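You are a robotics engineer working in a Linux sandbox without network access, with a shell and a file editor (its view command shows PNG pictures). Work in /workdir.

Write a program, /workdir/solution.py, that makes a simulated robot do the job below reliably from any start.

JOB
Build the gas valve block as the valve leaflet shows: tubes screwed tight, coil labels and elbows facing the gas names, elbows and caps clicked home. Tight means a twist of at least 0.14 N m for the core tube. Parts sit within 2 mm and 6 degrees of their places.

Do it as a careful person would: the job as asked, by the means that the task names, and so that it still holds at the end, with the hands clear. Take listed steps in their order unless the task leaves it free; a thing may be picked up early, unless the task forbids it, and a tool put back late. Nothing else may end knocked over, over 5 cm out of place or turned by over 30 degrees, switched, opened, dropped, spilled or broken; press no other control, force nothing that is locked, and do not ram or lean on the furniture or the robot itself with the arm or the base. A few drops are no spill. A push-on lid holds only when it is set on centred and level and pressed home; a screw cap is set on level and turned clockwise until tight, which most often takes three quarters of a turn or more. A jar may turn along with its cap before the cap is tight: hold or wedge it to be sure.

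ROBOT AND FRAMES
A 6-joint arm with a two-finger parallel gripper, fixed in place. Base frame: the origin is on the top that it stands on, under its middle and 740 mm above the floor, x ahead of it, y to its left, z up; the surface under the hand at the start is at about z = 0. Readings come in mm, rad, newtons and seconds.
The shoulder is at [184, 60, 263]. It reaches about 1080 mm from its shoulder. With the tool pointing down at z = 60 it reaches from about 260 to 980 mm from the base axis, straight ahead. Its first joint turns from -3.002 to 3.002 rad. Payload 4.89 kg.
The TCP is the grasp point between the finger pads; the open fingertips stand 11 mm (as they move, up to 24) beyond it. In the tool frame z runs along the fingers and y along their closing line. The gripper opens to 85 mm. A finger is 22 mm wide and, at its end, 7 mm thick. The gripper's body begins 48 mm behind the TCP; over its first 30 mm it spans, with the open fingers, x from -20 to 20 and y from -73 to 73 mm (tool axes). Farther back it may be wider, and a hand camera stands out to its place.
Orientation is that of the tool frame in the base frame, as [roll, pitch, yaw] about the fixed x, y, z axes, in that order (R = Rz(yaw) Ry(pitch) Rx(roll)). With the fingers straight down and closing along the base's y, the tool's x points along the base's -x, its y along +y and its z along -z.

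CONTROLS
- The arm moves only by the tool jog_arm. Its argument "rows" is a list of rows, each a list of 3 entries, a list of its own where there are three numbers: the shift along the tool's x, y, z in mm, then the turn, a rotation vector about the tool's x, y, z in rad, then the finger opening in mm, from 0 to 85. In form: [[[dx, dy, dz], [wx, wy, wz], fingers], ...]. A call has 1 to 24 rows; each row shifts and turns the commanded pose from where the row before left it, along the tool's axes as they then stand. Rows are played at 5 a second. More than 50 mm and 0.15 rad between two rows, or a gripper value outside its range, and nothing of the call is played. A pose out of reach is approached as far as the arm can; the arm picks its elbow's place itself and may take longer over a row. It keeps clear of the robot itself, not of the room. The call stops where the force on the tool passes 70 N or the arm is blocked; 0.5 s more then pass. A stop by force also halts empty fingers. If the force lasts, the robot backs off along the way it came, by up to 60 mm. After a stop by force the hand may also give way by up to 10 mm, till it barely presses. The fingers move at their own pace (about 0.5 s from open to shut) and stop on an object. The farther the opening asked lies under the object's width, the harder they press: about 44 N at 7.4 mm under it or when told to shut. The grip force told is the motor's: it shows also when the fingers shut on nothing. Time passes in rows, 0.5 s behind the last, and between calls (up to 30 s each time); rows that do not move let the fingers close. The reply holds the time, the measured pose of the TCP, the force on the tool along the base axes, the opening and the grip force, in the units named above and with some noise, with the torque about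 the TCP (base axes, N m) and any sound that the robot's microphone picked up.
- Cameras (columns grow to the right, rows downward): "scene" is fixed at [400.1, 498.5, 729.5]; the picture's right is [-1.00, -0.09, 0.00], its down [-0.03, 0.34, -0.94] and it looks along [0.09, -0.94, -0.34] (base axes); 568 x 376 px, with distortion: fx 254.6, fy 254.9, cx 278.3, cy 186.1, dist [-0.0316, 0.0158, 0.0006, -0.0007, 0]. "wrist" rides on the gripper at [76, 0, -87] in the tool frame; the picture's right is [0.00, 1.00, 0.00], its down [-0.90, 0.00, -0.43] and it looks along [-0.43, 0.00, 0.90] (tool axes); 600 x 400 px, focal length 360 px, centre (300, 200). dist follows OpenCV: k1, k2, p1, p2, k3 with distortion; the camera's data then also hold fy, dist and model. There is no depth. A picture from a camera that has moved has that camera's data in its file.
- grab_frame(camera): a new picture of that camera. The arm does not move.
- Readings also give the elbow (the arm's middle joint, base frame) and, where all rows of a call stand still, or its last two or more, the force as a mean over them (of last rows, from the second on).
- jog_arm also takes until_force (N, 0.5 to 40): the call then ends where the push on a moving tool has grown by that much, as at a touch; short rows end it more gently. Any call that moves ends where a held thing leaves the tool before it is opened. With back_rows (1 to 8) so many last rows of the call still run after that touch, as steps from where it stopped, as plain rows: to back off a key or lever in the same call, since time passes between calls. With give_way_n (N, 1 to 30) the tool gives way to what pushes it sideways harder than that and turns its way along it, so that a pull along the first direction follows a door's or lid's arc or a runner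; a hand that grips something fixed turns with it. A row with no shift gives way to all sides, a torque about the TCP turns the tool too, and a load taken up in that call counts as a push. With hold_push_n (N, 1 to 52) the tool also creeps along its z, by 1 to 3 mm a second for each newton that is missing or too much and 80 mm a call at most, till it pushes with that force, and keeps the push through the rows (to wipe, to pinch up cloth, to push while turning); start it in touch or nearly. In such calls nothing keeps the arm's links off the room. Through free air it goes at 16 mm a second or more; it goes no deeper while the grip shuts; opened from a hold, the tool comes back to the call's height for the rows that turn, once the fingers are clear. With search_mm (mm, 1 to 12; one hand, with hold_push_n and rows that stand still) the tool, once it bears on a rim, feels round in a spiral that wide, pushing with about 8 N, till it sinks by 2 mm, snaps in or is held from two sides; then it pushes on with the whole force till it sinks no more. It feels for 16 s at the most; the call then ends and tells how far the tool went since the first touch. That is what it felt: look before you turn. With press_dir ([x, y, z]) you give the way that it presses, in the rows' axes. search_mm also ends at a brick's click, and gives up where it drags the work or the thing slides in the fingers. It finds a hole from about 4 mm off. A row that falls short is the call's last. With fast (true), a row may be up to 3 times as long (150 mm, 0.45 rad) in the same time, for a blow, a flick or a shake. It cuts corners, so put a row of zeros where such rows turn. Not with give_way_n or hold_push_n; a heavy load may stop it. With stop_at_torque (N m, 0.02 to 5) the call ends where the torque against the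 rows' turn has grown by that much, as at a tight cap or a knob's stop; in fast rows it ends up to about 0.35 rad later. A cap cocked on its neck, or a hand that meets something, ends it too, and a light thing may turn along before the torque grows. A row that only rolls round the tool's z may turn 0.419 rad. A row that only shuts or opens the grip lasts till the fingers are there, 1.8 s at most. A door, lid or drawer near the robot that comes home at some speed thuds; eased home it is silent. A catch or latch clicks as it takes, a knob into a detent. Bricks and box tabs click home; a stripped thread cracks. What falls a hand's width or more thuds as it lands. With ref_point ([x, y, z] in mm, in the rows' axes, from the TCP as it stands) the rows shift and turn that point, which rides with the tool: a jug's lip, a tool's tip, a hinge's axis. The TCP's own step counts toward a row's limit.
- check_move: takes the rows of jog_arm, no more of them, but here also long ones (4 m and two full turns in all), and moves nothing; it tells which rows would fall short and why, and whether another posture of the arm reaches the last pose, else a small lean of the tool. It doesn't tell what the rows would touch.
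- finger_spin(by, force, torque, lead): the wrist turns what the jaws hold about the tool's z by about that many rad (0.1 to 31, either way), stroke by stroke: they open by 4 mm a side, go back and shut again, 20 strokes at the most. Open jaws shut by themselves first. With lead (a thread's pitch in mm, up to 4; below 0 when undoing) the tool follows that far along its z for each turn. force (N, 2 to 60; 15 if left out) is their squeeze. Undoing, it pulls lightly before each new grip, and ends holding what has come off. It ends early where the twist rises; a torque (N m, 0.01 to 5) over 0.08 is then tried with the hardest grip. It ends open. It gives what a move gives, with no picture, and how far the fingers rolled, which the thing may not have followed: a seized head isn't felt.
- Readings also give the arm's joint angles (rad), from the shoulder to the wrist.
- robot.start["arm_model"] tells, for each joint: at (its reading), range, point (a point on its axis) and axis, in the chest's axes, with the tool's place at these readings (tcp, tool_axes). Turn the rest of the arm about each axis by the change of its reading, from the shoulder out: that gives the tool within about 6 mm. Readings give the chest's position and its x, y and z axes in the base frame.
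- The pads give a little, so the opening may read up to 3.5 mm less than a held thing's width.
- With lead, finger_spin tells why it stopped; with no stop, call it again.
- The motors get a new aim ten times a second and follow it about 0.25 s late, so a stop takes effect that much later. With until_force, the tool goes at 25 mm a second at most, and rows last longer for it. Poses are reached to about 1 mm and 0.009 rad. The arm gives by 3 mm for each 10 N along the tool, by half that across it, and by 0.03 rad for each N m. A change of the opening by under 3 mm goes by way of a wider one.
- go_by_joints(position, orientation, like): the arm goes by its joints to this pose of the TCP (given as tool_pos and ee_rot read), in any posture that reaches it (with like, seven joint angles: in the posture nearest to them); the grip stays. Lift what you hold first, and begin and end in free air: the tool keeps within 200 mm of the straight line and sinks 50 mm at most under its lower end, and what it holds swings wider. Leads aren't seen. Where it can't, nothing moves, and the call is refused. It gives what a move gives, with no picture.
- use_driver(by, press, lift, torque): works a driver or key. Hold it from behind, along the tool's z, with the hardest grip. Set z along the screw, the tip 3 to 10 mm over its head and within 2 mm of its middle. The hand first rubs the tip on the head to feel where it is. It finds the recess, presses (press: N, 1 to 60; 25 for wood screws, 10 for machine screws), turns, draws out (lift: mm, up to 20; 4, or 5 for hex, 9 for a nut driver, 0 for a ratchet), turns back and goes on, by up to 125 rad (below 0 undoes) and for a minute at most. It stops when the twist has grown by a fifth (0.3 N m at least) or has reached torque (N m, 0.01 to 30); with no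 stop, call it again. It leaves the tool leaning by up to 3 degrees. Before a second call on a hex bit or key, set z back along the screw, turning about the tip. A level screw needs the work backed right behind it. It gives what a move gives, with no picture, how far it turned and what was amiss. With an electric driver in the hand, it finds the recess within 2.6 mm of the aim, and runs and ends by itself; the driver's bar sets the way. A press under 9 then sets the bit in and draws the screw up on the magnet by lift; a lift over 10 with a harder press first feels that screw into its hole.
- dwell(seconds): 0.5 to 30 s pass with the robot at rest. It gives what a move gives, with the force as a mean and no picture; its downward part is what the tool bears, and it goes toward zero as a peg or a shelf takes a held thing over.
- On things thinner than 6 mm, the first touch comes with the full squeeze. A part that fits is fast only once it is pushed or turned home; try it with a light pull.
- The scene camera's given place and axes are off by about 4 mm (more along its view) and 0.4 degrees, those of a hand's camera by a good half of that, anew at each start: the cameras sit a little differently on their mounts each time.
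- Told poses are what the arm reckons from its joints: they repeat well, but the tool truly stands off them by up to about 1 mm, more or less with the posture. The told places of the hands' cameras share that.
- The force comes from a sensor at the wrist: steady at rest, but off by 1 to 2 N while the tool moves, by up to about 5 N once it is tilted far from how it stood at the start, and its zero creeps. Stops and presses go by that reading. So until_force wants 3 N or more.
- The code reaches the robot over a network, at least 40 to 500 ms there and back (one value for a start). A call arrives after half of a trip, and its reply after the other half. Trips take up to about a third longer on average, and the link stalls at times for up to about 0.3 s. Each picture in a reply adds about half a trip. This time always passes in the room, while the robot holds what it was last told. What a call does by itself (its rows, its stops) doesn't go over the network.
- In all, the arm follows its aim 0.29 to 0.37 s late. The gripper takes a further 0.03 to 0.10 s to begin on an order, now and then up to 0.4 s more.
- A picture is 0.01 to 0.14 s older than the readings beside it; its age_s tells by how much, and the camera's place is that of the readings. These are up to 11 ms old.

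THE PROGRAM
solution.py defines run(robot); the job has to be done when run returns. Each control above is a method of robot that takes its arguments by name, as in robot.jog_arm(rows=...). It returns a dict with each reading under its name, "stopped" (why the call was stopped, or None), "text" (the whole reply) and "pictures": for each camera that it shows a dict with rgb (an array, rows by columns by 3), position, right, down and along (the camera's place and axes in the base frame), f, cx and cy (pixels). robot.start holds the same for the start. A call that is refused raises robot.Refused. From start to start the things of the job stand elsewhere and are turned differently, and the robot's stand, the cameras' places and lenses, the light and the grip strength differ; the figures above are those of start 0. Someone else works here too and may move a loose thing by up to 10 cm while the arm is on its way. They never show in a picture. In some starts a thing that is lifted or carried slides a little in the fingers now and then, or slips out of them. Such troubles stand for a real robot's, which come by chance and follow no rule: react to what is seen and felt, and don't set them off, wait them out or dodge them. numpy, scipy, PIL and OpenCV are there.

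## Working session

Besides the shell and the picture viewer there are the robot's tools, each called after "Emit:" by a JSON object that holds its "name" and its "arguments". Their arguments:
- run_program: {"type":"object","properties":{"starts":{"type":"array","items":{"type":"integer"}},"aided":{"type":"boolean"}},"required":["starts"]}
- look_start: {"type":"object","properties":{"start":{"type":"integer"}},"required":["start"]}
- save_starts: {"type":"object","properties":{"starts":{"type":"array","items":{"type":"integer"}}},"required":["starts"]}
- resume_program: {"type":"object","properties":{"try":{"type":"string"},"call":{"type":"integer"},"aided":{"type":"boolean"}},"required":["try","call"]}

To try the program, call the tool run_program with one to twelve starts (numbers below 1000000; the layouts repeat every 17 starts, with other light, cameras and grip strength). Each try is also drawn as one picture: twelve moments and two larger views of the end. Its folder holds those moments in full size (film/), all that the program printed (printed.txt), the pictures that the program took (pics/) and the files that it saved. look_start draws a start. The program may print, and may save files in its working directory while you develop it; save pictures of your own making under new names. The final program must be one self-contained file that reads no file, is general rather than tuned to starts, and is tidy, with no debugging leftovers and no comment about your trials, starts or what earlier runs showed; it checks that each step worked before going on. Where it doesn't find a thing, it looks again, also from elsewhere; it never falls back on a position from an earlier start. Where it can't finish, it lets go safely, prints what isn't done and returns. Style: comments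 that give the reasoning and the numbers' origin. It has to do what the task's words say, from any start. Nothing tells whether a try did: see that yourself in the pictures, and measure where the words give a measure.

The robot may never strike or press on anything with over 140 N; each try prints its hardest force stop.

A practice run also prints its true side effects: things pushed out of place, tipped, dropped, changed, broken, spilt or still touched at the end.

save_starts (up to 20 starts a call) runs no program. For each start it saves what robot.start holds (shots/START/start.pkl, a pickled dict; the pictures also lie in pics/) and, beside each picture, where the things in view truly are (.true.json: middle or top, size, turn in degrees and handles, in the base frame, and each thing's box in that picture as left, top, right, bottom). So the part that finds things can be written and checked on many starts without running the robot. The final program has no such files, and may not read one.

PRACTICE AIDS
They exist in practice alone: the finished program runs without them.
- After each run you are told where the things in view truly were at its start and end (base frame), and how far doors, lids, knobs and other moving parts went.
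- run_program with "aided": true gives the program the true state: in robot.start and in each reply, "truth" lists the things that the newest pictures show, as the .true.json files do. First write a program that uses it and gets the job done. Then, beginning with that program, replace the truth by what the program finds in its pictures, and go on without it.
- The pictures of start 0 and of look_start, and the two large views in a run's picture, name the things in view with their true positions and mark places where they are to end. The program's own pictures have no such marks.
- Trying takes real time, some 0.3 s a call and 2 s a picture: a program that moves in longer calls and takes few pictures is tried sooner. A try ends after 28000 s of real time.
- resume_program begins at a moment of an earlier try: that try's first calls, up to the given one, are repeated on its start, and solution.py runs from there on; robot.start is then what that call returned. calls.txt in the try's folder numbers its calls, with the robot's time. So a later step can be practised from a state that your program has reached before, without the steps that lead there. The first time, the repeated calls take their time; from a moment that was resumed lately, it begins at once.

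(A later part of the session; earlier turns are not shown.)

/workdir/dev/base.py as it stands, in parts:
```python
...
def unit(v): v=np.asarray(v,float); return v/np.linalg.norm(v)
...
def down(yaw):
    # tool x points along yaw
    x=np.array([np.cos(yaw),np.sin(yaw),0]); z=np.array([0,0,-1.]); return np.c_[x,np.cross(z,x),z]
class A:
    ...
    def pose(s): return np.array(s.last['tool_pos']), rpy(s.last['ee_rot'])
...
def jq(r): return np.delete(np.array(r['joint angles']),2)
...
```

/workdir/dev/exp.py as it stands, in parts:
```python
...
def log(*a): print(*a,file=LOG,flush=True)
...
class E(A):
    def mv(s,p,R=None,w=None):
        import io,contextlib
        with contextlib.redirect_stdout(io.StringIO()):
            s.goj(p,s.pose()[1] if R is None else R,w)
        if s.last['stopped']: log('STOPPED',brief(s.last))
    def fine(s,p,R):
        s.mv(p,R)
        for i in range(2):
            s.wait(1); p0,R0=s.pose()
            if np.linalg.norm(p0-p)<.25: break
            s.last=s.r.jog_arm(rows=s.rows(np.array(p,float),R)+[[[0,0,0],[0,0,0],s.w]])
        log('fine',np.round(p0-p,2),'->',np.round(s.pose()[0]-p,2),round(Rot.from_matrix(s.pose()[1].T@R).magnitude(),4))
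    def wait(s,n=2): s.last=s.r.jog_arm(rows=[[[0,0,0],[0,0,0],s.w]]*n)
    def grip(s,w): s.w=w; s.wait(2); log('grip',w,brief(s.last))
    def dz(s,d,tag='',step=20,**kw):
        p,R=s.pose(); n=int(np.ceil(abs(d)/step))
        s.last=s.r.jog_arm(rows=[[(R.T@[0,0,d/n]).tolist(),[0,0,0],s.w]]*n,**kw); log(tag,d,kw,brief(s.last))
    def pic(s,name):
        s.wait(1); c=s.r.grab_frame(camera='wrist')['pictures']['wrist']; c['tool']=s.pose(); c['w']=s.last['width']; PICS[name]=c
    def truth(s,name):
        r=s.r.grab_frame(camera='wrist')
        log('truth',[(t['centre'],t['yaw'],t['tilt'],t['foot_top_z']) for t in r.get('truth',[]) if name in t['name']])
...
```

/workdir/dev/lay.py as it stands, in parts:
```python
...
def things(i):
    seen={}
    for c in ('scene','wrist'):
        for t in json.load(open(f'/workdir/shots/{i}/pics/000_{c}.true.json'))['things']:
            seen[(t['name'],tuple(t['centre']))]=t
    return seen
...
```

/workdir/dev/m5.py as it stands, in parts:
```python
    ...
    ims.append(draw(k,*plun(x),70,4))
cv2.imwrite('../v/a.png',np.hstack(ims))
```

```bash
cd /workdir; d=$(ls -d runs/* | tail -1); cut -c1-420 $d/log.txt
```

```text
move [-0.1  0.4 -0.8] [1. 1. 2.] [-0.  1.  1.  2. -2. -2.]
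 wait [-0.3  0.   0.3] [ 0. -4.  2.] [-1. -3.  2.  3. -4. -3.]
 wait [-0.2  0.   0.2] [ 0. -4.  2.] [-1. -3.  2.  3. -4. -3.]
  corr [ 0.  -0.2 -0.8] [2. 4. 1.] [-0.  3. -3. -5.  2. -2.]
  corr [0.1 0.1 0.3] [-0. -4. -7.] [-1. -3.  2.  3. -4.  5.]
  corr [ 0.2 -0.1  0.3] [2. 4. 1.] [-0.  1. -4. -7.  2. -2.]
  down [-0.1 -0.1 -0.1] [4. 5. 1.] [-0.  1. -3. -6.  2. -2.]
  down [0.  0.  0.6] [2. 4. 1.] [-0.  2. -5. -9.  2. -2.]
  down [ 0.1 -0.1  0.5] [4. 4. 1.] [-0.  2. -5. -8.  2. -2.]
  x.3 [-0.2 -0.1  0.5] [2. 4. 1.] [-0.  1. -4. -8.  2. -2.]
  x.3 [-0.5 -0.1  0.5] [2. 4. 1.] [-1.  1. -3. -8.  2. -3.]
  x.3 [ 0.1 -0.4  0.3] [2. 4. 1.] [ 1.  1. -6. -8.  2. -1.]
  x.3 [-0.2 -0.4  0.3] [2. 4. 1.] [ 0.  1. -5. -7.  2. -2.]
move [0.1 0.6 0. ] [-2.  2.  2.] [2. 1. 0. 1. 2. 0.]
 wait [0.  0.3 0.3] [ 0. -2.  1.] [-0. -0.  1.  1.  0. -2.]
 wait [0.  0.3 0.3] [ 0. -2.  1.] [-0. -0.  1.  1.  0. -2.]
  corr [0.  0.3 0.3] [ 0. -2.  1.] [-0. -0.  1.  1.  0. -2.]
  corr [-0.5 -0.8 -0.9] [ 0. -2.  1.] [-2.  1.  1.  5.  0. -4.]
  corr [-0.2  0.1  0. ] [ 0. -2.  1.] [-0. -0.  1.  3.  0. -2.]
  down [ 0.3  0.1 -0.2] [ 2.  8. -9.] [  2.   3.  -6. -10.   2.   9.]
  down [0.4 0.  0.3] [ 2.  8. -7.] [  2.   1.  -7. -12.   2.   9.]
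  down [ 0.5 -0.2  0.3] [ 2.  8. -7.] [  2.   2.  -7. -12.   2.   9.]
  x.3 [ 0.1 -0.2  0.3] [ 2.  8. -7.] [  2.   1.  -6. -12.   2.   9.]
  x.3 [-0.2 -0.2  0.3] [ 2.  8. -7.] [  1.   1.  -5. -12.   2.   9.]
  x.3 [ 0.6 -0.2  0.1] [ 2.  8. -7.] [  1.   4.  -8. -11.   2.   9.]
  x.3 [ 0.3 -0.3  0.2] [ 2.  8. -7.] [  1.   3.  -8. -11.   2.   9.]
move [ 0.2  0.1 -0.3] [ 0. -2.  2.] [-0.  0.  1.  3.  0. -2.]
 wait [ 0.2  0.2 -0.2] [ 0. -2.  2.] [-0.  0.  1.  3.  0. -2.]
 wait [ 0.2  0.2 -0.2] [ 0. -2.  2.] [-0.  0.  1.  3.  0. -2.]
  corr [ 0.2  0.2 -0.2] [ 0. -2.  2.] [-0.  0.  1.  3.  0. -2.]
  corr [-0.3 -1.1 -0.1] [-0. -2. -9.] [-2.  0.  1.  3.  0.  5.]
  corr [ 0.3  0.4 -0.2] [2. 7. 2.] [  2.   2.  -6. -11.   2.   0.]
  down [0.2 0.2 0.9] [2. 7. 2.] [  2.  -0.  -8. -13.   2.   0.]
  down [0.1 0.3 0.7] [2. 7. 2.] [  2.   2.  -7. -13.   2.   0.]
  down [-0.5  0.4  0.4] [2. 7. 2.] [ -0.  -1.  -3. -11.   2.   0.]
  x.3 [0.  0.4 0.6] [2. 7. 2.] [  2.   1.  -6. -11.   2.  -0.]
  x.3 [-0.3  0.3  0.6] [2. 7. 2.] [  1.   0.  -5. -10.   2.  -0.]
  x.3 [-0.6  0.3  0.6] [2. 7. 2.] [  1.  -0.  -5. -10.   2.  -1.]
  x.3 [0.5 0.9 0.4] [2. 7. 2.] [  3.   1.  -6. -12.   2.   2.]
move [-0.2  0.1 -0.4] [-0.  5. -1.] [ 1.  2. -4. -5.  2.  3.]
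 wait [-0.4 -0.4  0. ] [-0.  3. -4.] [-1. -0. -1. -2.  0.  3.]
 wait [-0.4 -0.4 -0.1] [-0.  3. -4.] [-1. -0. -1. -2.  0.  3.]
  corr [ 0.6  0.3 -0.2] [-3. -7.  4.] [ 1. -1.  5. 10.  0. -4.]
  corr [-0.3 -0.4  0.5] [ 1.  3. -3.] [ 1. -0. -4. -9.  0.  3.]
  corr [ 0.1  0.8 -0.4] [ 1.  3. -3.] [ 1.  2. -4. -5.  0.  5.]
  down [0.3 0.8 0.1] [1. 3. 5.] [ 1.  0. -5. -6.  0. -4.]
  down [0.3 0.8 0.1] [1. 3. 6.] [ 1.  2. -5. -7.  0. -4.]
  down [ 0.3  0.7 -0.1] [1. 3. 6.] [ 1.  2. -4. -6.  0. -4.]
  x.3 [ 0.   0.7 -0.1] [1. 3. 6.] [ 1.  1. -3. -5.  0. -4.]
  x.3 [0.3 0.7 0. ] [1. 3. 6.] [ 0.  3. -5. -7.  0. -4.]
  x.3 [0.  0.7 0. ] [1. 3. 6.] [ 0.  2. -4. -6.  0. -4.]
  x.3 [-0.3  0.7  0. ] [1. 3. 6.] [ 0.  1. -3. -6.  0. -4.]
fine [-0.3 -0.5 -0.1] -> [ 0.   0.6 -0.5] 0.0062
pick -33.5 {'until_force': 8} t: 70.2 | tool_pos: [888.1, -35.5, 46.7] | force: [-0.2, 0.2, -0.2] | torque: [-0.03, -0.01, -0.03] | width: 40.5 | gripper_force: 0.1
grip 0 t: 71.7 | tool_pos: [888.1, -35.5, 47.0] | force: [0.3, 0.3, 0.3] | mean force: [0.21, 0.23, 0.15] | torque: [-0.03, 0.06, -0.01] | width: 11.7 | gripper_force: 21.8
 80 {} t: 73.1 | tool_pos: [888.3, -35.5, 126.0] | force: [0.7, 0.0, -1.6] | torque: [-0.02, 0.1, -0.03] | width: 11.7 | gripper_force: 22.0
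fine [ 0.3 -0.4  0.7] -> [-0.7  0.  -0.7] 0.0041
plun in -35 {'until_force': 4} t: 83.0 | tool_pos: [484.0, -258.4, 81.8] | force: [1.2, 0.3, -0.9] | torque: [-0.01, 0.05, -0.04] | width: 11.7 | gripper_force: 22.2 | stopped in row 2: the force on the tool changed by as much as was asked; the commanded pose now lies on the row's line, as far along as the tool got
search t: 91.8 | tool_pos: [485.8, -257.4, 74.2] | force: [-1.1, -0.1, 0.2] | mean force: [0.35, 0.64, 6.81] | torque: [-0.05, 0.08, -0.02] | width: 12.0 | gripper_force: 21.7 | the tool went since the first touch: [1.8, 1.2, -1.0] | stopped in row 3: it sank and bears again, or is held from two sides; the commanded pose is now the measured one
grip 35 t: 94.0 | tool_pos: [485.7, -257.4, 74.2] | force: [0.6, -0.3, -0.9] | mean force: [0.31, 0.14, -0.43] | torque: [0.04, 0.09, -0.01] | width: 34.8 | gripper_force: 0.0
 50 {} t: 95.3 | tool_pos: [486.1, -257.2, 124.0] | force: [0.9, -0.1, -0.7] | torque: [0.01, 0.15, -0.02] | width: 34.8 | gripper_force: 0.0
truth [([484.0, -258.0, 47.0], -122.0, 0, [27.0, 67.0]), ([583.0, -336.0, 20.0], -92.0, 0, [0.0, 40.0]), ([718.0, -348.0, 20.0], -52.0, 0, [0.0, 40.0])]
fine [-0.2  0.  -0.2] -> [-0.2  0.  -0.2] 0.0071
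pick -52 {'until_force': 8} t: 106.9 | tool_pos: [679.9, -123.7, 47.9] | force: [1.0, -0.2, 0.4] | torque: [0.02, 0.15, 0.02] | width: 44.7 | gripper_force: 0.0
grip 0 t: 108.1 | tool_pos: [679.9, -123.5, 48.1] | force: [0.5, 0.2, 0.1] | mean force: [0.46, 0.02, 0.42] | torque: [-0.07, 0.11, 0.0] | width: 17.1 | gripper_force: 22.1
 90 {} t: 109.8 | tool_pos: [679.1, -123.1, 138.4] | force: [0.8, -0.8, -1.8] | torque: [0.12, 0.12, -0.04] | width: 17.1 | gripper_force: 21.9
fine [ 0.  -0.4 -0.2] -> [0.5 0.6 0.2] 0.0078
tube on -45 {'until_force': 5} t: 121.5 | tool_pos: [484.1, -257.7, 88.5] | force: [1.4, 0.6, 0.7] | torque: [-0.02, 0.19, 0.0] | width: 17.1 | gripper_force: 22.0 | stopped in row 3: the force on the tool changed by as much as was asked; the commanded pose now lies on the row's line, as far along as the tool got
search t: 127.6 | tool_pos: [484.2, -257.6, 88.1] | force: [0.3, -0.8, 0.3] | mean force: [0.62, 1.11, 6.56] | torque: [0.04, 0.07, 0.01] | width: 17.1 | gripper_force: 21.7 | the tool went since the first touch: [0.1, 0.2, -0.4] | stopped in row 3: it sank and bears again, or is held from two sides; the commanded pose is now the measured one
truth [([908.0, -284.0, 30.0], 37.0, 0, [0.0, 60.0]), ([484.0, -258.0, 70.0], -147.0, 0, [40.0, 100.0]), ([786.0, -111.0, 30.0], -37.0, 0, [0.0, 60.0])]
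spin t: 177.4 | tool_pos: [484.1, -257.5, 85.8] | force: [0.8, -0.3, -0.2] | mean force: [0.42, -0.09, -0.21] | torque: [0.05, 0.13, 0.0] | width: 27.6 | gripper_force: 0.0 | fingers rolled: 12.008 | strokes: 6
truth [([908.0, -284.0, 30.0], 37.0, 0, [0.0, 60.0]), ([484.0, -258.0, 68.0], -111.0, 0, [38.0, 98.0]), ([786.0, -111.0, 30.0], -37.0, 0, [0.0, 60.0])]
spin t: 246.8 | tool_pos: [483.5, -257.8, 85.1] | force: [0.3, -0.7, 0.0] | mean force: [0.54, -0.61, 0.0] | torque: [0.09, 0.04, -0.02] | width: 27.6 | gripper_force: 0.0 | fingers rolled: 10.612 | strokes: 9 | stopped: the twist at the wrist rose to the torque asked for
truth [([908.0, -284.0, 30.0], 37.0, 0, [0.0, 60.0]), ([483.0, -258.0, 67.0], -144.0, 0, [37.0, 97.0]), ([786.0, -111.0, 30.0], -37.0, 0, [0.0, 60.0])]
grip 45 t: 248.1 | tool_pos: [483.5, -257.8, 85.1] | force: [0.4, -0.8, -0.3] | mean force: [0.35, -0.7, -0.02] | torque: [0.1, 0.07, -0.03] | width: 45.6 | gripper_force: 0.0
 60 {} t: 250.3 | tool_pos: [483.0, -258.1, 145.0] | force: [1.0, 0.5, -0.7] | torque: [-0.07, 0.17, -0.03] | width: 45.6 | gripper_force: 0.0
```

```bash
cd /workdir/dev; cat > fb.py <<'EOF'
from base import *
from lay import things
import glob,os
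class Pic:
    def __init__(s,c):
        s.rgb=c['rgb']; s.p=np.array(c['position']); s.R=np.c_[c['right'],c['down'],c['along']]; s.f=np.array([c['f'],c.get('fy',c['f'])]); s.c=np.array([c['cx'],c['cy']])-.5; s.dist=c.get('dist'); s.model=c.get('model')
    def project(s,X):
        Y=(X-s.p)@s.R; z=np.where(Y[...,2:]>5,Y[...,2:],1e-3); n=Y[...,:2]/z
        if s.dist is not None:
            r2=np.minimum((n*n).sum(-1,keepdims=True),4); n=n*(1+s.dist[0]*r2+s.dist[1]*r2*r2)
        return np.clip(n*s.f+s.c,-1e4,1e4)
def find_block(pic,cell=4.):
    xs,ys=np.arange(-700,1100,cell),np.arange(-1000,1000,cell); X,Y=np.meshgrid(xs,ys)
    L=np.log(pic.rgb.astype(np.float32)+15)
    opp=np.dstack([L[...,k]-np.delete(L,k,2).max(2) for k in (1,0,2)])
    uv=pic.project(np.dstack([X,Y,X*0+43])).astype(np.float32)
    top=cv2.GaussianBlur(cv2.remap(opp,uv[...,0],uv[...,1],cv2.INTER_LINEAR),(0,0),4/cell)
    best=np.full(X.shape,-9.,np.float32); turn=np.zeros(X.shape)
    def at(k,d):
        return cv2.warpAffine(top[...,k],np.float32([[1,0,-d[0]/cell],[0,1,-d[1]/cell]]),X.shape[::-1])
    for a in np.radians(np.arange(0,360,4)):
        u=np.array([np.cos(a),np.sin(a)]); v=np.array([-u[1],u[0]])
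        sc=np.min([at(k,u*66*(k-1))-np.max([at(k,u*66*(k-1)+o).clip(0) for o in (u*33,-u*33,v*30)],0) for k in range(3)],0)
        m=sc>best; best[m]=sc[m]; turn[m]=a
    out=[]
    for i in range(3):
        j=np.unravel_index(best.argmax(),best.shape); a=turn[j]
        out.append((round(float(best[j]),3),round(X[j]-22*np.sin(a)),round(Y[j]+22*np.cos(a)),round(np.degrees(a))))
        best[np.hypot(X-X[j],Y-Y[j])<90]=-9
    return out
if __name__=='__main__':
  ids=sorted([int(os.path.basename(f)) for f in glob.glob('../shots/*')],key=lambda i:(i%17,i))
  for i in ids:
    d=pickle.load(open(f'../shots/{i}/start.pkl','rb')); p=Pic(d['pictures']['scene'])
    t=time.time(); o=find_block(p); tr=[(t['centre'],t['yaw']) for t in things(i).values() if 'manifold' in t['name']]
    print(i,p.model,np.round(p.dist,2),o,tr,round(time.time()-t,1))
EOF
python3 fb.py
```

```text
0 radial [-0.03  0.02  0.   -0.    0.  ] [(0.318, 504, -302, 180), (0.008, -638, -804, 304), (0.004, -564, -681, 328)] [] 1.0
17 radial [-0.03  0.02  0.   -0.    0.  ] [(0.297, 496, -286, 180), (0.016, 1017, 706, 8), (0.012, 235, 565, 240)] [([500.0, -290.0, 22.0], -180.0)] 1.0
34 radial [-0.03  0.02  0.   -0.    0.  ] [(0.191, 496, -282, 180), (0.0, -700, -978, 0), (0.0, -608, -978, 0)] [] 1.0
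1 radial [-0.03  0.02  0.   -0.    0.  ] [(0.231, 286, 547, 268), (0.007, -458, 157, 88), (0.006, -316, 34, 296)] [([290.0, 550.0, 22.0], -90.0)] 1.0
18 radial [-0.03  0.02  0.   -0.    0.  ] [(0.233, 290, 549, 272), (0.026, 588, 517, 20), (0.013, 120, -115, 148)] [] 1.0
2 radial [-0.03  0.02  0.   -0.    0.  ] [(0.332, 544, -230, 180), (0.045, 831, -238, 52), (0.017, -571, -666, 308)] [] 0.9
19 radial [-0.03  0.02  0.   -0.    0.  ] [(0.206, 552, -242, 180), (0.044, 836, -285, 48), (0.011, 698, -492, 304)] [([550.0, -240.0, 22.0], -180.0)] 1.1
3 radial [-0.03  0.02  0.   -0.    0.  ] [(0.299, 548, -242, 180), (0.024, 618, -160, 56), (0.02, -38, -225, 332)] [] 1.0
20 radial [-0.03  0.02  0.   -0.    0.  ] [(0.31, 552, -230, 180), (0.018, 500, -620, 112), (0.016, 634, -156, 56)] [] 1.0
4 radial [-0.03  0.02  0.   -0.    0.  ] [(0.283, 278, 553, 272), (0.005, 787, 359, 104), (0.003, 242, -51, 40)] [] 1.1
21 radial [-0.03  0.02  0.   -0.    0.  ] [(0.261, 294, 561, 272), (0.006, -143, 494, 348), (0.006, -221, 504, 224)] [([290.0, 550.0, 22.0], -90.0)] 1.0
5 radial [-0.03  0.02  0.   -0.    0.  ] [(0.312, 623, 212, 224), (0.025, 231, -301, 104), (0.021, 497, 186, 8)] [] 1.0
22 radial [-0.03  0.02  0.   -0.    0.  ] [(0.313, 631, 224, 224), (0.012, 518, 140, 56), (0.011, 8, -20, 68)] [] 0.9
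6 radial [-0.03  0.02  0.   -0.    0.  ] [(0.225, 282, -395, 272), (0.014, -548, 165, 20), (0.014, -598, 370, 264)] [] 0.9
23 radial [-0.03  0.02  0.   -0.    0.  ] [(0.339, 286, -391, 272), (0.003, 756, -619, 148), (0.003, 950, -542, 176)] [([290.0, -400.0, 22.0], -90.0)] 0.9
54321 radial [-0.03  0.02  0.   -0.    0.  ] [(0.266, 286, -399, 272), (0.007, -238, -158, 84), (0.003, 662, -570, 96)] [] 1.0
7 radial [-0.03  0.02  0.   -0.    0.  ] [(0.243, 552, -254, 180), (0.0, -722, -1002, 96), (0.0, 502, -1019, 152)] [([550.0, -240.0, 22.0], -180.0)] 1.0
24 radial [-0.03  0.02  0.   -0.    0.  ] [(0.341, 552, -238, 180), (0.042, 514, -401, 140), (0.021, 514, 651, 196)] [] 1.0
8 radial [-0.03  0.02  0.   -0.    0.  ] [(0.161, 496, -286, 180), (0.026, -253, -139, 76), (0.023, 610, -328, 124)] [] 0.9
25 radial [-0.03  0.02  0.   -0.    0.  ] [(0.248, 500, -290, 180), (0.009, 534, -419, 40), (0.004, 315, 776, 224)] [([500.0, -290.0, 22.0], -180.0)] 0.9
9 radial [-0.03  0.02  0.   -0.    0.  ] [(0.228, 504, -286, 180), (0.018, 996, 735, 200), (0.017, 892, 515, 32)] [] 0.9
26 radial [-0.03  0.02  0.   -0.    0.  ] [(0.259, 500, -282, 180), (0.0, -700, -978, 0), (0.0, -608, -978, 0)] [] 0.9
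10 radial [-0.03  0.02  0.   -0.    0.  ] [(0.244, 278, 549, 272), (0.018, -390, -279, 16), (0.009, -432, -482, 64)] [] 0.8
27 radial [-0.03  0.02  0.   -0.    0.  ] [(0.263, 290, 554, 264), (0.006, 806, 393, 344), (0.005, 922, 315, 164)] [([290.0, 550.0, 22.0], -90.0)] 0.8
11 radial [-0.03  0.02  0.   -0.    0.  ] [(0.228, 234, 659, 268), (0.049, 399, 883, 104), (0.025, 220, 105, 20)] [] 0.8
28 radial [-0.03  0.02  0.   -0.    0.  ] [(0.228, 234, 655, 268), (0.01, 196, 59, 32), (0.004, 659, 442, 128)] [] 0.9
12 radial [-0.03  0.02  0.   -0.    0.  ] [(0.233, 234, 603, 268), (0.015, 202, 15, 28), (0.012, 97, -326, 216)] [] 0.9
29 radial [-0.03  0.02  0.   -0.    0.  ] [(0.177, 234, 606, 276), (0.0, -700, -978, 0), (0.0, -608, -978, 0)] [([240.0, 600.0, 22.0], -90.0)] 0.9
13 radial [-0.03  0.02  0.   -0.    0.  ] [(0.29, 500, -298, 180), (0.008, -295, -374, 308), (0.008, -577, -988, 156)] [([500.0, -290.0, 22.0], -180.0)] 0.8
30 radial [-0.03  0.02  0.   -0.    0.  ] [(0.215, 496, -286, 180), (0.005, 387, 889, 76), (0.005, -37, 738, 144)] [([500.0, -290.0, 22.0], -180.0)] 0.8
14 radial [-0.03  0.02  0.   -0.    0.  ] [(0.26, 246, 601, 272), (0.034, 329, 655, 288), (0.023, 212, 15, 32)] [] 0.8
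31 radial [-0.03  0.02  0.   -0.    0.  ] [(0.123, 242, 594, 276), (0.071, 333, 599, 288), (0.015, 357, 460, 136)] [([240.0, 600.0, 22.0], -90.0)] 0.8
1000 radial [-0.03  0.02  0.   -0.    0.  ] [(0.277, 238, 599, 268), (0.002, 763, 338, 128), (0.001, 966, -111, 272)] [] 0.8
15 radial [-0.03  0.02  0.   -0.    0.  ] [(0.229, 282, 599, 268), (0.013, -271, -194, 216), (0.01, -557, 580, 156)] [] 0.8
32 radial [-0.03  0.02  0.   -0.    0.  ] [(0.125, 294, 601, 272), (0.006, -219, 334, 348), (0.005, -329, 455, 72)] [([290.0, 600.0, 22.0], -90.0)] 0.8
16 radial [-0.03  0.02  0.   -0.    0.  ] [(0.271, 224, -551, 132), (0.017, -175, -26, 172), (0.015, -560, 187, 32)] [] 0.8
33 radial [-0.03  0.02  0.   -0.    0.  ] [(0.233, 217, -560, 136), (0.017, 537, -761, 256), (0.016, -557, 214, 52)] [] 0.8
```

```bash
cd /workdir; cat dev/base.py dev/exp.py > solution.py; cat >> solution.py <<'EOF'
def run(robot):
  try:
    a=E(robot); D=down(np.pi/2); V=np.array([483.5,-258.4]); a.w=45
    Rt=down(-1.648-np.pi/2); a.mv([381.2,-120.7,150],Rt,55); a.fine([381.2,-120.7,70],Rt); a.dz(-36,'pick',until_force=8); a.grip(0); a.dz(110); a.pic('coil_hand')
    a.mv([*V,160],D); a.fine([*V,137],D); a.pic('coil_over'); a.dz(-55,'coil on',until_force=6); a.grip(44); a.dz(70); a.pic('coil_done'); a.truth('coil')
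    Dc=down(np.radians(130))
    a.mv([484.8,-78.6,150],Dc,34); a.fine([484.8,-78.6,60],Dc); a.dz(-34,'pick',until_force=8); a.grip(0); a.dz(110); a.pic('cap_hand')
    a.mv([*V,150],D); a.fine([*V,128],D); a.pic('cap_over'); a.dz(-25,'cap on',until_force=4)
    for i in range(8):
        a.dz(-1,'cap step'); a.wait(2); log('   ',a.last['tool_pos'],a.last['mean force'])
        if a.last['force'][2]>20: break
    a.truth('cap'); a.grip(34); a.dz(50); a.pic('cap_done'); a.truth('cap')
    s=robot.start['pictures'].get('scene') or robot.grab_frame(camera='scene')['pictures']['scene']
    c=np.array(s['position'])+np.array(s['along'])*330
    az=np.arctan2(s['along'][1],s['along'][0]); log(c,az)
    a.mv([500,-100,400],down(np.pi))
    for i,(yaw,w) in enumerate(((az-np.pi,85),(az-np.pi,30),(az-np.pi/2,30),(az-np.pi*.75,12))):
        a.mv(c-[0,0,60],down(yaw),w); a.wait(3); k=robot.grab_frame(camera='scene')['pictures']['scene']; k['tool']=a.pose(); k['q']=jq(a.last); k['w']=a.last['width']; PICS[f'g{i}']=k
    a.mv([500,0,200],down(np.pi))
    for w in (85,60,40,20,0):
        a.grip(w); a.pic(f'w{w}')
  finally:
    pickle.dump(PICS,open('pics.pkl','wb'))
EOF
```

```text
(no output)
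```

Emit:
{"name": "resume_program", "arguments": {"try": "008_start7", "call": 112, "aided": true}}

```text
start 7: the program ran to its end; ended at 353 s after 97 calls; force stops 0; side effects: none; picture: runs/009_start7/film.png
truly, at the start (base frame, mm): valve plunger middle [888.0, -35.0, 20.0], turned -33.0 degrees; valve coil middle [367.0, -346.0, 22.0], turned 39.0 degrees; valve plunger middle [583.0, -336.0, 20.0], turned -92.0 degrees; valve coil middle [309.0, -261.0, 22.0], turned 59.0 degrees; valve plunger middle [718.0, -348.0, 20.0], turned -52.0 degrees; valve coil middle [387.0, -121.0, 17.0], turned -94.0 degrees; core tube middle [908.0, -284.0, 30.0], turned 37.0 degrees; coil cap middle [485.0, -78.0, 6.0], turned -41.0 degrees; green hose elbow middle [646.0, -345.0, 8.0], turned -23.0 degrees; core tube middle [680.0, -123.0, 30.0], turned -60.0 degrees; coil cap middle [320.0, -117.0, 6.0], turned -37.0 degrees; red hose elbow middle [512.0, -108.0, 8.0], turned -140.0 degrees; core tube middle [786.0, -111.0, 30.0], turned -37.0 degrees; coil cap middle [242.0, -249.0, 11.0], turned -180.0 degrees; blue hose elbow middle [508.0, -339.0, 9.0], turned -172.0 degrees; gas manifold middle [550.0, -240.0, 22.0], turned -180.0 degrees
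truly, at the end (base frame, mm): valve coil middle [367.0, -346.0, 22.0], turned 39.0 degrees; valve coil middle [309.0, -261.0, 22.0], turned 59.0 degrees; valve plunger middle [718.0, -348.0, 20.0], turned -52.0 degrees; valve coil middle [484.0, -263.0, 72.0], turned 180.0 degrees; core tube middle [908.0, -284.0, 30.0], turned 37.0 degrees; coil cap middle [320.0, -117.0, 6.0], turned -37.0 degrees; red hose elbow middle [512.0, -108.0, 8.0], turned -140.0 degrees; core tube middle [786.0, -111.0, 30.0], turned -37.0 degrees; coil cap middle [242.0, -249.0, 11.0], turned -180.0 degrees; gas manifold middle [549.0, -240.0, 22.0], turned 180.0 degrees; coil rack middle [308.0, -268.0, 8.0], turned -180.0 degrees; plunger rack middle [785.0, -240.0, 10.0], turned -180.0 degrees
```

```bash
cd /workdir; d=$(ls -d runs/* | tail -1); echo $d; grep -v "^grip\|^fine\|^pick" $d/log.txt | sed 's/| torque[^|]*//; s/; the commanded.*//' | cut -c1-260
```

```text
runs/009_start7
 110 {} t: 264.8 | tool_pos: [380.7, -119.9, 143.8] | force: [0.5, -0.7, -1.6] | width: 32.1 | gripper_force: 21.9
coil on -55 {'until_force': 6} t: 277.0 | tool_pos: [483.6, -257.6, 89.8] | force: [0.6, 0.7, 0.4] | width: 32.1 | gripper_force: 21.6 | stopped in row 3: the force on the tool changed by as much as was asked
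 70 {} t: 279.7 | tool_pos: [483.8, -258.4, 159.9] | force: [1.0, -0.7, -0.5] | width: 44.4 | gripper_force: 0.1
truth [([367.0, -346.0, 22.0], 39.0, 11, [0.0, 44.0]), ([309.0, -261.0, 22.0], 59.0, 0, [5.0, 39.0]), ([484.0, -263.0, 72.0], 180.0, 0, [55.0, 89.0]), ([485.0, -78.0, 6.0], -41.0, 0, [0.0, 13.0]), ([320.0, -117.0, 6.0], -37.0, 0, [0.0, 13.0]), ([242.0, -249.0,
 110 {} t: 292.4 | tool_pos: [485.6, -78.9, 136.2] | force: [1.1, -0.4, 0.3] | width: 21.6 | gripper_force: 22.0
cap on -25 {'until_force': 4} t: 302.0 | tool_pos: [484.2, -258.5, 120.8] | force: [0.1, -0.3, -0.4] | width: 21.6 | gripper_force: 22.1 | stopped in row 2: the force on the tool changed by as much as was asked
cap step -1 {} t: 302.8 | tool_pos: [484.2, -258.6, 120.7] | force: [-0.2, 0.1, 1.8] | width: 21.6 | gripper_force: 21.3
    [484.1, -258.5, 120.5] [-0.16, 0.24, 1.74]
cap step -1 {} t: 304.8 | tool_pos: [483.9, -258.4, 120.3] | force: [-0.5, 0.0, 2.4] | width: 21.6 | gripper_force: 21.6
    [483.9, -258.2, 119.6] [-0.33, 0.28, 1.84]
cap step -1 {} t: 306.7 | tool_pos: [483.8, -258.1, 118.5] | force: [0.0, -0.5, 0.6] | width: 21.6 | gripper_force: 21.6
    [483.8, -258.1, 118.5] [0.43, -0.26, 0.39]
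cap step -1 {} t: 308.6 | tool_pos: [483.9, -258.0, 117.5] | force: [0.6, 0.2, 0.2] | width: 21.6 | gripper_force: 22.2
    [483.9, -258.0, 117.5] [0.54, 0.09, 0.17]
cap step -1 {} t: 310.5 | tool_pos: [483.9, -257.9, 116.8] | force: [0.3, 0.1, 1.2] | width: 21.6 | gripper_force: 22.0
    [483.8, -257.9, 116.8] [0.53, 0.09, 1.16]
cap step -1 {} t: 312.4 | tool_pos: [483.9, -257.9, 116.6] | force: [0.2, 0.1, 2.4] | width: 21.6 | gripper_force: 21.5
    [483.8, -257.9, 116.5] [0.54, -0.18, 2.45]
cap step -1 {} t: 314.3 | tool_pos: [483.9, -257.9, 116.3] | force: [0.1, 0.4, 4.7] | width: 21.6 | gripper_force: 21.9
    [483.9, -257.9, 116.3] [0.12, 0.42, 4.67]
cap step -1 {} t: 316.2 | tool_pos: [483.9, -257.9, 115.8] | force: [-0.6, 1.4, 7.7] | width: 21.6 | gripper_force: 21.4
    [483.9, -257.9, 115.8] [-0.71, 1.23, 7.49]
truth [([484.0, -258.0, 96.0], -79.0, 3, [90.0, 103.0]), ([320.0, -117.0, 6.0], -37.0, 0, [0.0, 13.0]), ([242.0, -249.0, 11.0], -180.0, 0, [5.0, 18.0])]
 50 {} t: 320.7 | tool_pos: [483.9, -257.9, 163.6] | force: [0.4, -0.8, -0.4] | width: 33.9 | gripper_force: 0.0
truth [([483.0, -258.0, 97.0], -79.0, 0, [91.0, 103.0]), ([320.0, -117.0, 6.0], -37.0, 0, [0.0, 13.0]), ([242.0, -249.0, 11.0], -180.0, 0, [5.0, 18.0])]
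[339.344 306.514 468.102] -1.8746750369192002
```

```bash
cd /workdir/dev; cat > g1.py <<'EOF'
from fb import *
Q=pickle.load(open('../runs/009_start7/pics.pkl','rb'))
ims=[]
for n in ('g0','g1','g2','g3'):
    c=Q[n]; k=Pic(c); p,R=c['tool']; print(n,p,np.round(R.T@(k.p-p)),c['w'])
    # rectify onto the tool plane that faces the camera
    e=R.T@(k.p-p); e[2]=0; e=unit(e); u=np.cross([0,0,1],e)
    if n in('g0','g1'): u=np.array([0,1.,0])
    if n=='g2': u=np.array([1.,0,0])
    s=2.2; A_,Z=np.meshgrid(np.arange(-100,130,1/s),np.arange(-300,40,1/s))
    X=p+(A_[...,None]*u+Z[...,None]*np.array([0,0,1.]))@R.T; uv=k.project(X).astype(np.float32)
    im=cv2.remap(c['rgb'][:,:,::-1].copy(),uv[...,0],uv[...,1],cv2.INTER_CUBIC); im=(255*(im/255.)**.6).astype(np.uint8); o=im.copy()
    for a in range(-100,130,20): cv2.line(o,(int((a+100)*s),0),(int((a+100)*s),999),(255,255,0),1); cv2.putText(im,str(a),(int((a+100)*s),12),0,.35,(0,0,255),1)
    for z in range(-300,40,20): cv2.line(o,(0,int((z+300)*s)),(999,int((z+300)*s)),(255,255,0),1); cv2.putText(im,str(z),(0,int((z+300)*s)),0,.35,(0,0,255),1)
    ims.append(cv2.addWeighted(im,.8,o,.2,0))
cv2.imwrite('../v/a.png',np.hstack(ims[:3]))
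EOF
python3 g1.py
```

```text
g0 [339.7 305.2 408.4] [ 202.   -2. -321.] 85.2
g1 [340.2 306.4 408.1] [ 202.   -0. -321.] 30.0
g2 [339.3 307.  408. ] [  -1.  203. -320.] 30.0
g3 [339.2 306.6 407.6] [ 143.  143. -321.] 12.0
```

View /workdir/v/a.png

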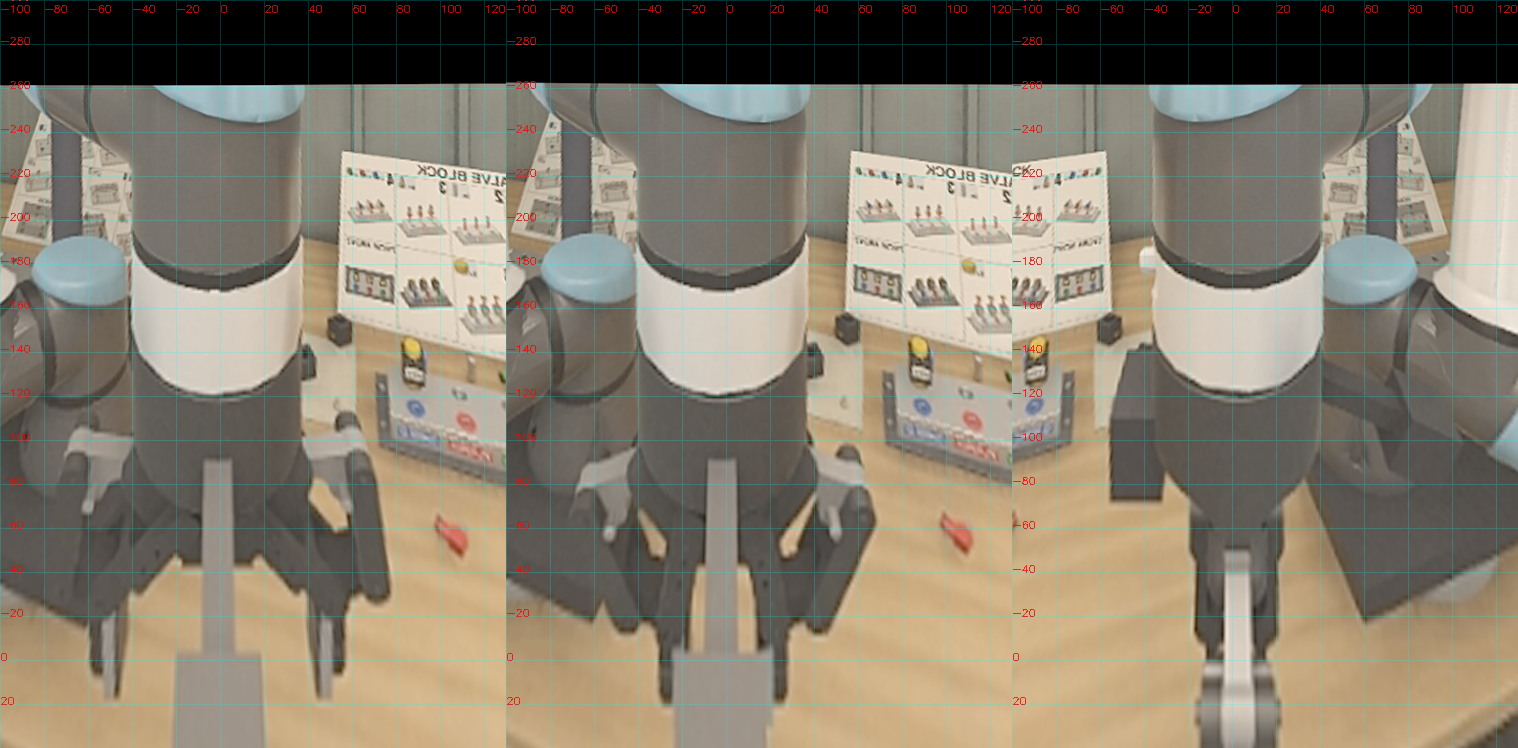

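```bash
cd /workdir; ls; ls dev runs; wc -l dev/*.py; cat dev/base.py
```

```text
dev
pics
runs
shots
solution.py
start0
v
dev:
base.py
exp.py
fb.py
fit0.py
g1.py
h7.npy
k.py
lay.py
m1.py
m2.py
m3.py
m4.py
m5.py
mont.py
show.py

runs:
002_start7
003_start0
004_start0
006_start7
007_start7
008_start7
009_start7
   97 dev/base.py
   32 dev/exp.py
   36 dev/fb.py
   71 dev/fit0.py
   16 dev/g1.py
    9 dev/k.py
   29 dev/lay.py
   32 dev/m1.py
   40 dev/m2.py
   24 dev/m3.py
   29 dev/m4.py
   14 dev/m5.py
   16 dev/mont.py
    9 dev/show.py
  454 total
import numpy as np, cv2, time, pickle
from scipy.spatial.transform import Rotation as Rot
def rpy(e): return Rot.from_euler('xyz', e).as_matrix()
def unit(v): v=np.asarray(v,float); return v/np.linalg.norm(v)
CAMP=np.array([76.,0,-87]); CAMR=np.array([[0,1,0],[-0.9026,0,-0.4305],[-0.4305,0,0.9026]]).T
def cam_pose(pos, target, right):
    a=unit(np.array(target,float)-pos); r=unit(np.array(right)-a*np.dot(right,a)); d=np.cross(a,r)
    R=np.c_[r,d,a]@CAMR.T
    return np.array(pos)-R@CAMP, R
def down(yaw):
    # tool x points along yaw
    x=np.array([np.cos(yaw),np.sin(yaw),0]); z=np.array([0,0,-1.]); return np.c_[x,np.cross(z,x),z]
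class A:
    def __init__(s,robot):
        s.r=robot; s.last=robot.start; s.w=85.
    def pose(s): return np.array(s.last['tool_pos']), rpy(s.last['ee_rot'])
    def rows(s,p1,R1,w=None,step=48,ang=0.14):
        p0,R0=s.pose(); w=s.w if w is None else w
        rv=Rot.from_matrix(R0.T@R1).as_rotvec()
        n=int(max(1,np.ceil(np.linalg.norm(p1-p0)/step),np.ceil(np.linalg.norm(rv)/ang)))
        rows=[];R=R0
        for i in range(n):
            rows.append([(R.T@(p1-p0)/n).tolist(),(rv/n).tolist(),float(w)]); R=R@Rot.from_rotvec(rv/n).as_matrix()
        return rows
    def go(s,p1,R1,w=None,step=48,ang=0.14,**kw):
        p1=np.array(p1,float)
        if w is not None: s.w=w
        rows=s.rows(p1,R1,None,step,ang)
        for i in range(0,len(rows),24):
            t=time.time()
            s.last=s.r.jog_arm(rows=rows[i:i+24],**kw)
            if s.last['stopped']: print('STOP',s.last['stopped']); break
        p,R=s.pose()
        print('go',np.round(p1,1),'err',np.round(p-p1,1),round(Rot.from_matrix(R.T@R1).magnitude(),4),'t',s.last['t'],'F',s.last['force'],'w',s.last['width'],'pics',list(s.last.get('pictures',{})),'real %.1f'%(time.time()-t))
        return s.last
    def shot(s,cam='wrist'):
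        t=time.time()
        r=s.r.grab_frame(camera=cam); 
        print('shot real %.1f'%(time.time()-t))
        return r
def feasible(a,p,R):
    r=a.r.check_move(rows=a.rows(np.array(p,float),R,step=4000,ang=7))
    return 'would fall short' not in r or r['would fall short'] in (None,'none'), r['text']
AX=np.array([60.,0,263]); L1,L2,OFF,L5,L6=425.,392.,134.,100.,242.
QLO=np.array([-2.967,-1.658,0.035,-1.152,-2.967,-3.054]); QHI=np.array([2.967,1.955,2.862,4.765,2.967,3.054])
EZ=np.array([0,0,1.])
def wrap(a): return (a+np.pi)%(2*np.pi)-np.pi
def ik(p,R):
    a=R[:,2]; W=np.asarray(p,float)-L6*a-AX; r=np.hypot(W[0],W[1])
    if r<OFF+1: return None
    q1=np.arctan2(W[1],W[0])-np.arcsin(OFF/r)
    u=np.array([np.cos(q1),np.sin(q1),0]); n=np.array([-u[1],u[0],0])
    d=unit(np.cross(a,n)); V=W-L5*d; x,z=V@u,V[2]
    c=(x*x+z*z-L1*L1-L2*L2)/(2*L1*L2)
    if abs(c)>1: return None
    q3=np.arccos(c); q2=np.arctan2(x,z)-np.arctan2(L2*np.sin(q3),L1+L2*np.cos(q3))
    q4=q2+q3+np.arctan2(d[2],d@u)
    q5=np.arccos(a@n)
    q6=np.arctan2(R[:,1]@d,-R[:,0]@d)
    return np.array([q1,q2,q3,q4,q5,q6])
def fk(q):
    q1,q2,q3,q4,q5,q6=q
    u=np.array([np.cos(q1),np.sin(q1),0]); n=np.array([-u[1],u[0],0])
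    E=AX+L1*(np.sin(q2)*u+np.cos(q2)*EZ); V=E+L2*(np.sin(q2+q3)*u+np.cos(q2+q3)*EZ)
    t=q4-q2-q3; d=np.cos(t)*u+np.sin(t)*EZ
    a=np.cos(q5)*n+np.sin(q5)*np.cross(n,d)
    W=V+OFF*n+L5*d; e=np.cross(a,d)
    x=-d*np.cos(q6)-e*np.sin(q6)
    return W+L6*a, np.c_[x,np.cross(a,x),a]
def jq(r): return np.delete(np.array(r['joint angles']),2)
def rows_through(p0,R0,poses,w):
    rows=[]
    for p,R in poses:
        rows.append([(R0.T@(p-p0)).tolist(),Rot.from_matrix(R0.T@R).as_rotvec().tolist(),float(w)]); p0,R0=p,R
    return rows
def goj(s,p1,R1,w=None):
    p1=np.array(p1,float)
    if w is not None: s.w=w
    p0,R0=s.pose(); q0=ik(p0,R0); q1=ik(p1,R1)
    if q1 is None or (q1<QLO).any() or (q1>QHI).any(): print('no ik',p1,q1); return None
    n=1
    while True:
        poses=[fk(q0+(q1-q0)*(i+1)/n) for i in range(n)]
        rows=rows_through(p0,R0,poses,s.w)
        if all(np.linalg.norm(r[0])<49 and np.linalg.norm(r[1])<0.148 for r in rows): break
        n+=1
    for i in range(0,len(rows),24):
        s.last=s.r.jog_arm(rows=rows[i:i+24])
        if s.last['stopped']: print('STOP',s.last['stopped']); break
    p,R=s.pose()
    print('goj',np.round(p1,1),'err',np.round(p-p1,1),round(Rot.from_matrix(R.T@R1).magnitude(),4),'t',s.last['t'],'F',s.last['force'],'w',s.last['width'])
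    return s.last
A.goj=goj
def view(target,dist,azim,elev):
    # camera stands at azimuth azim from the target, elev rad off the vertical, camera side of the tool outward
    h=np.array([np.cos(azim),np.sin(azim),0]); pos=np.array(target,float)+dist*(np.sin(elev)*h+np.cos(elev)*EZ)
    return cam_pose(pos,target,np.cross(h,EZ))
```

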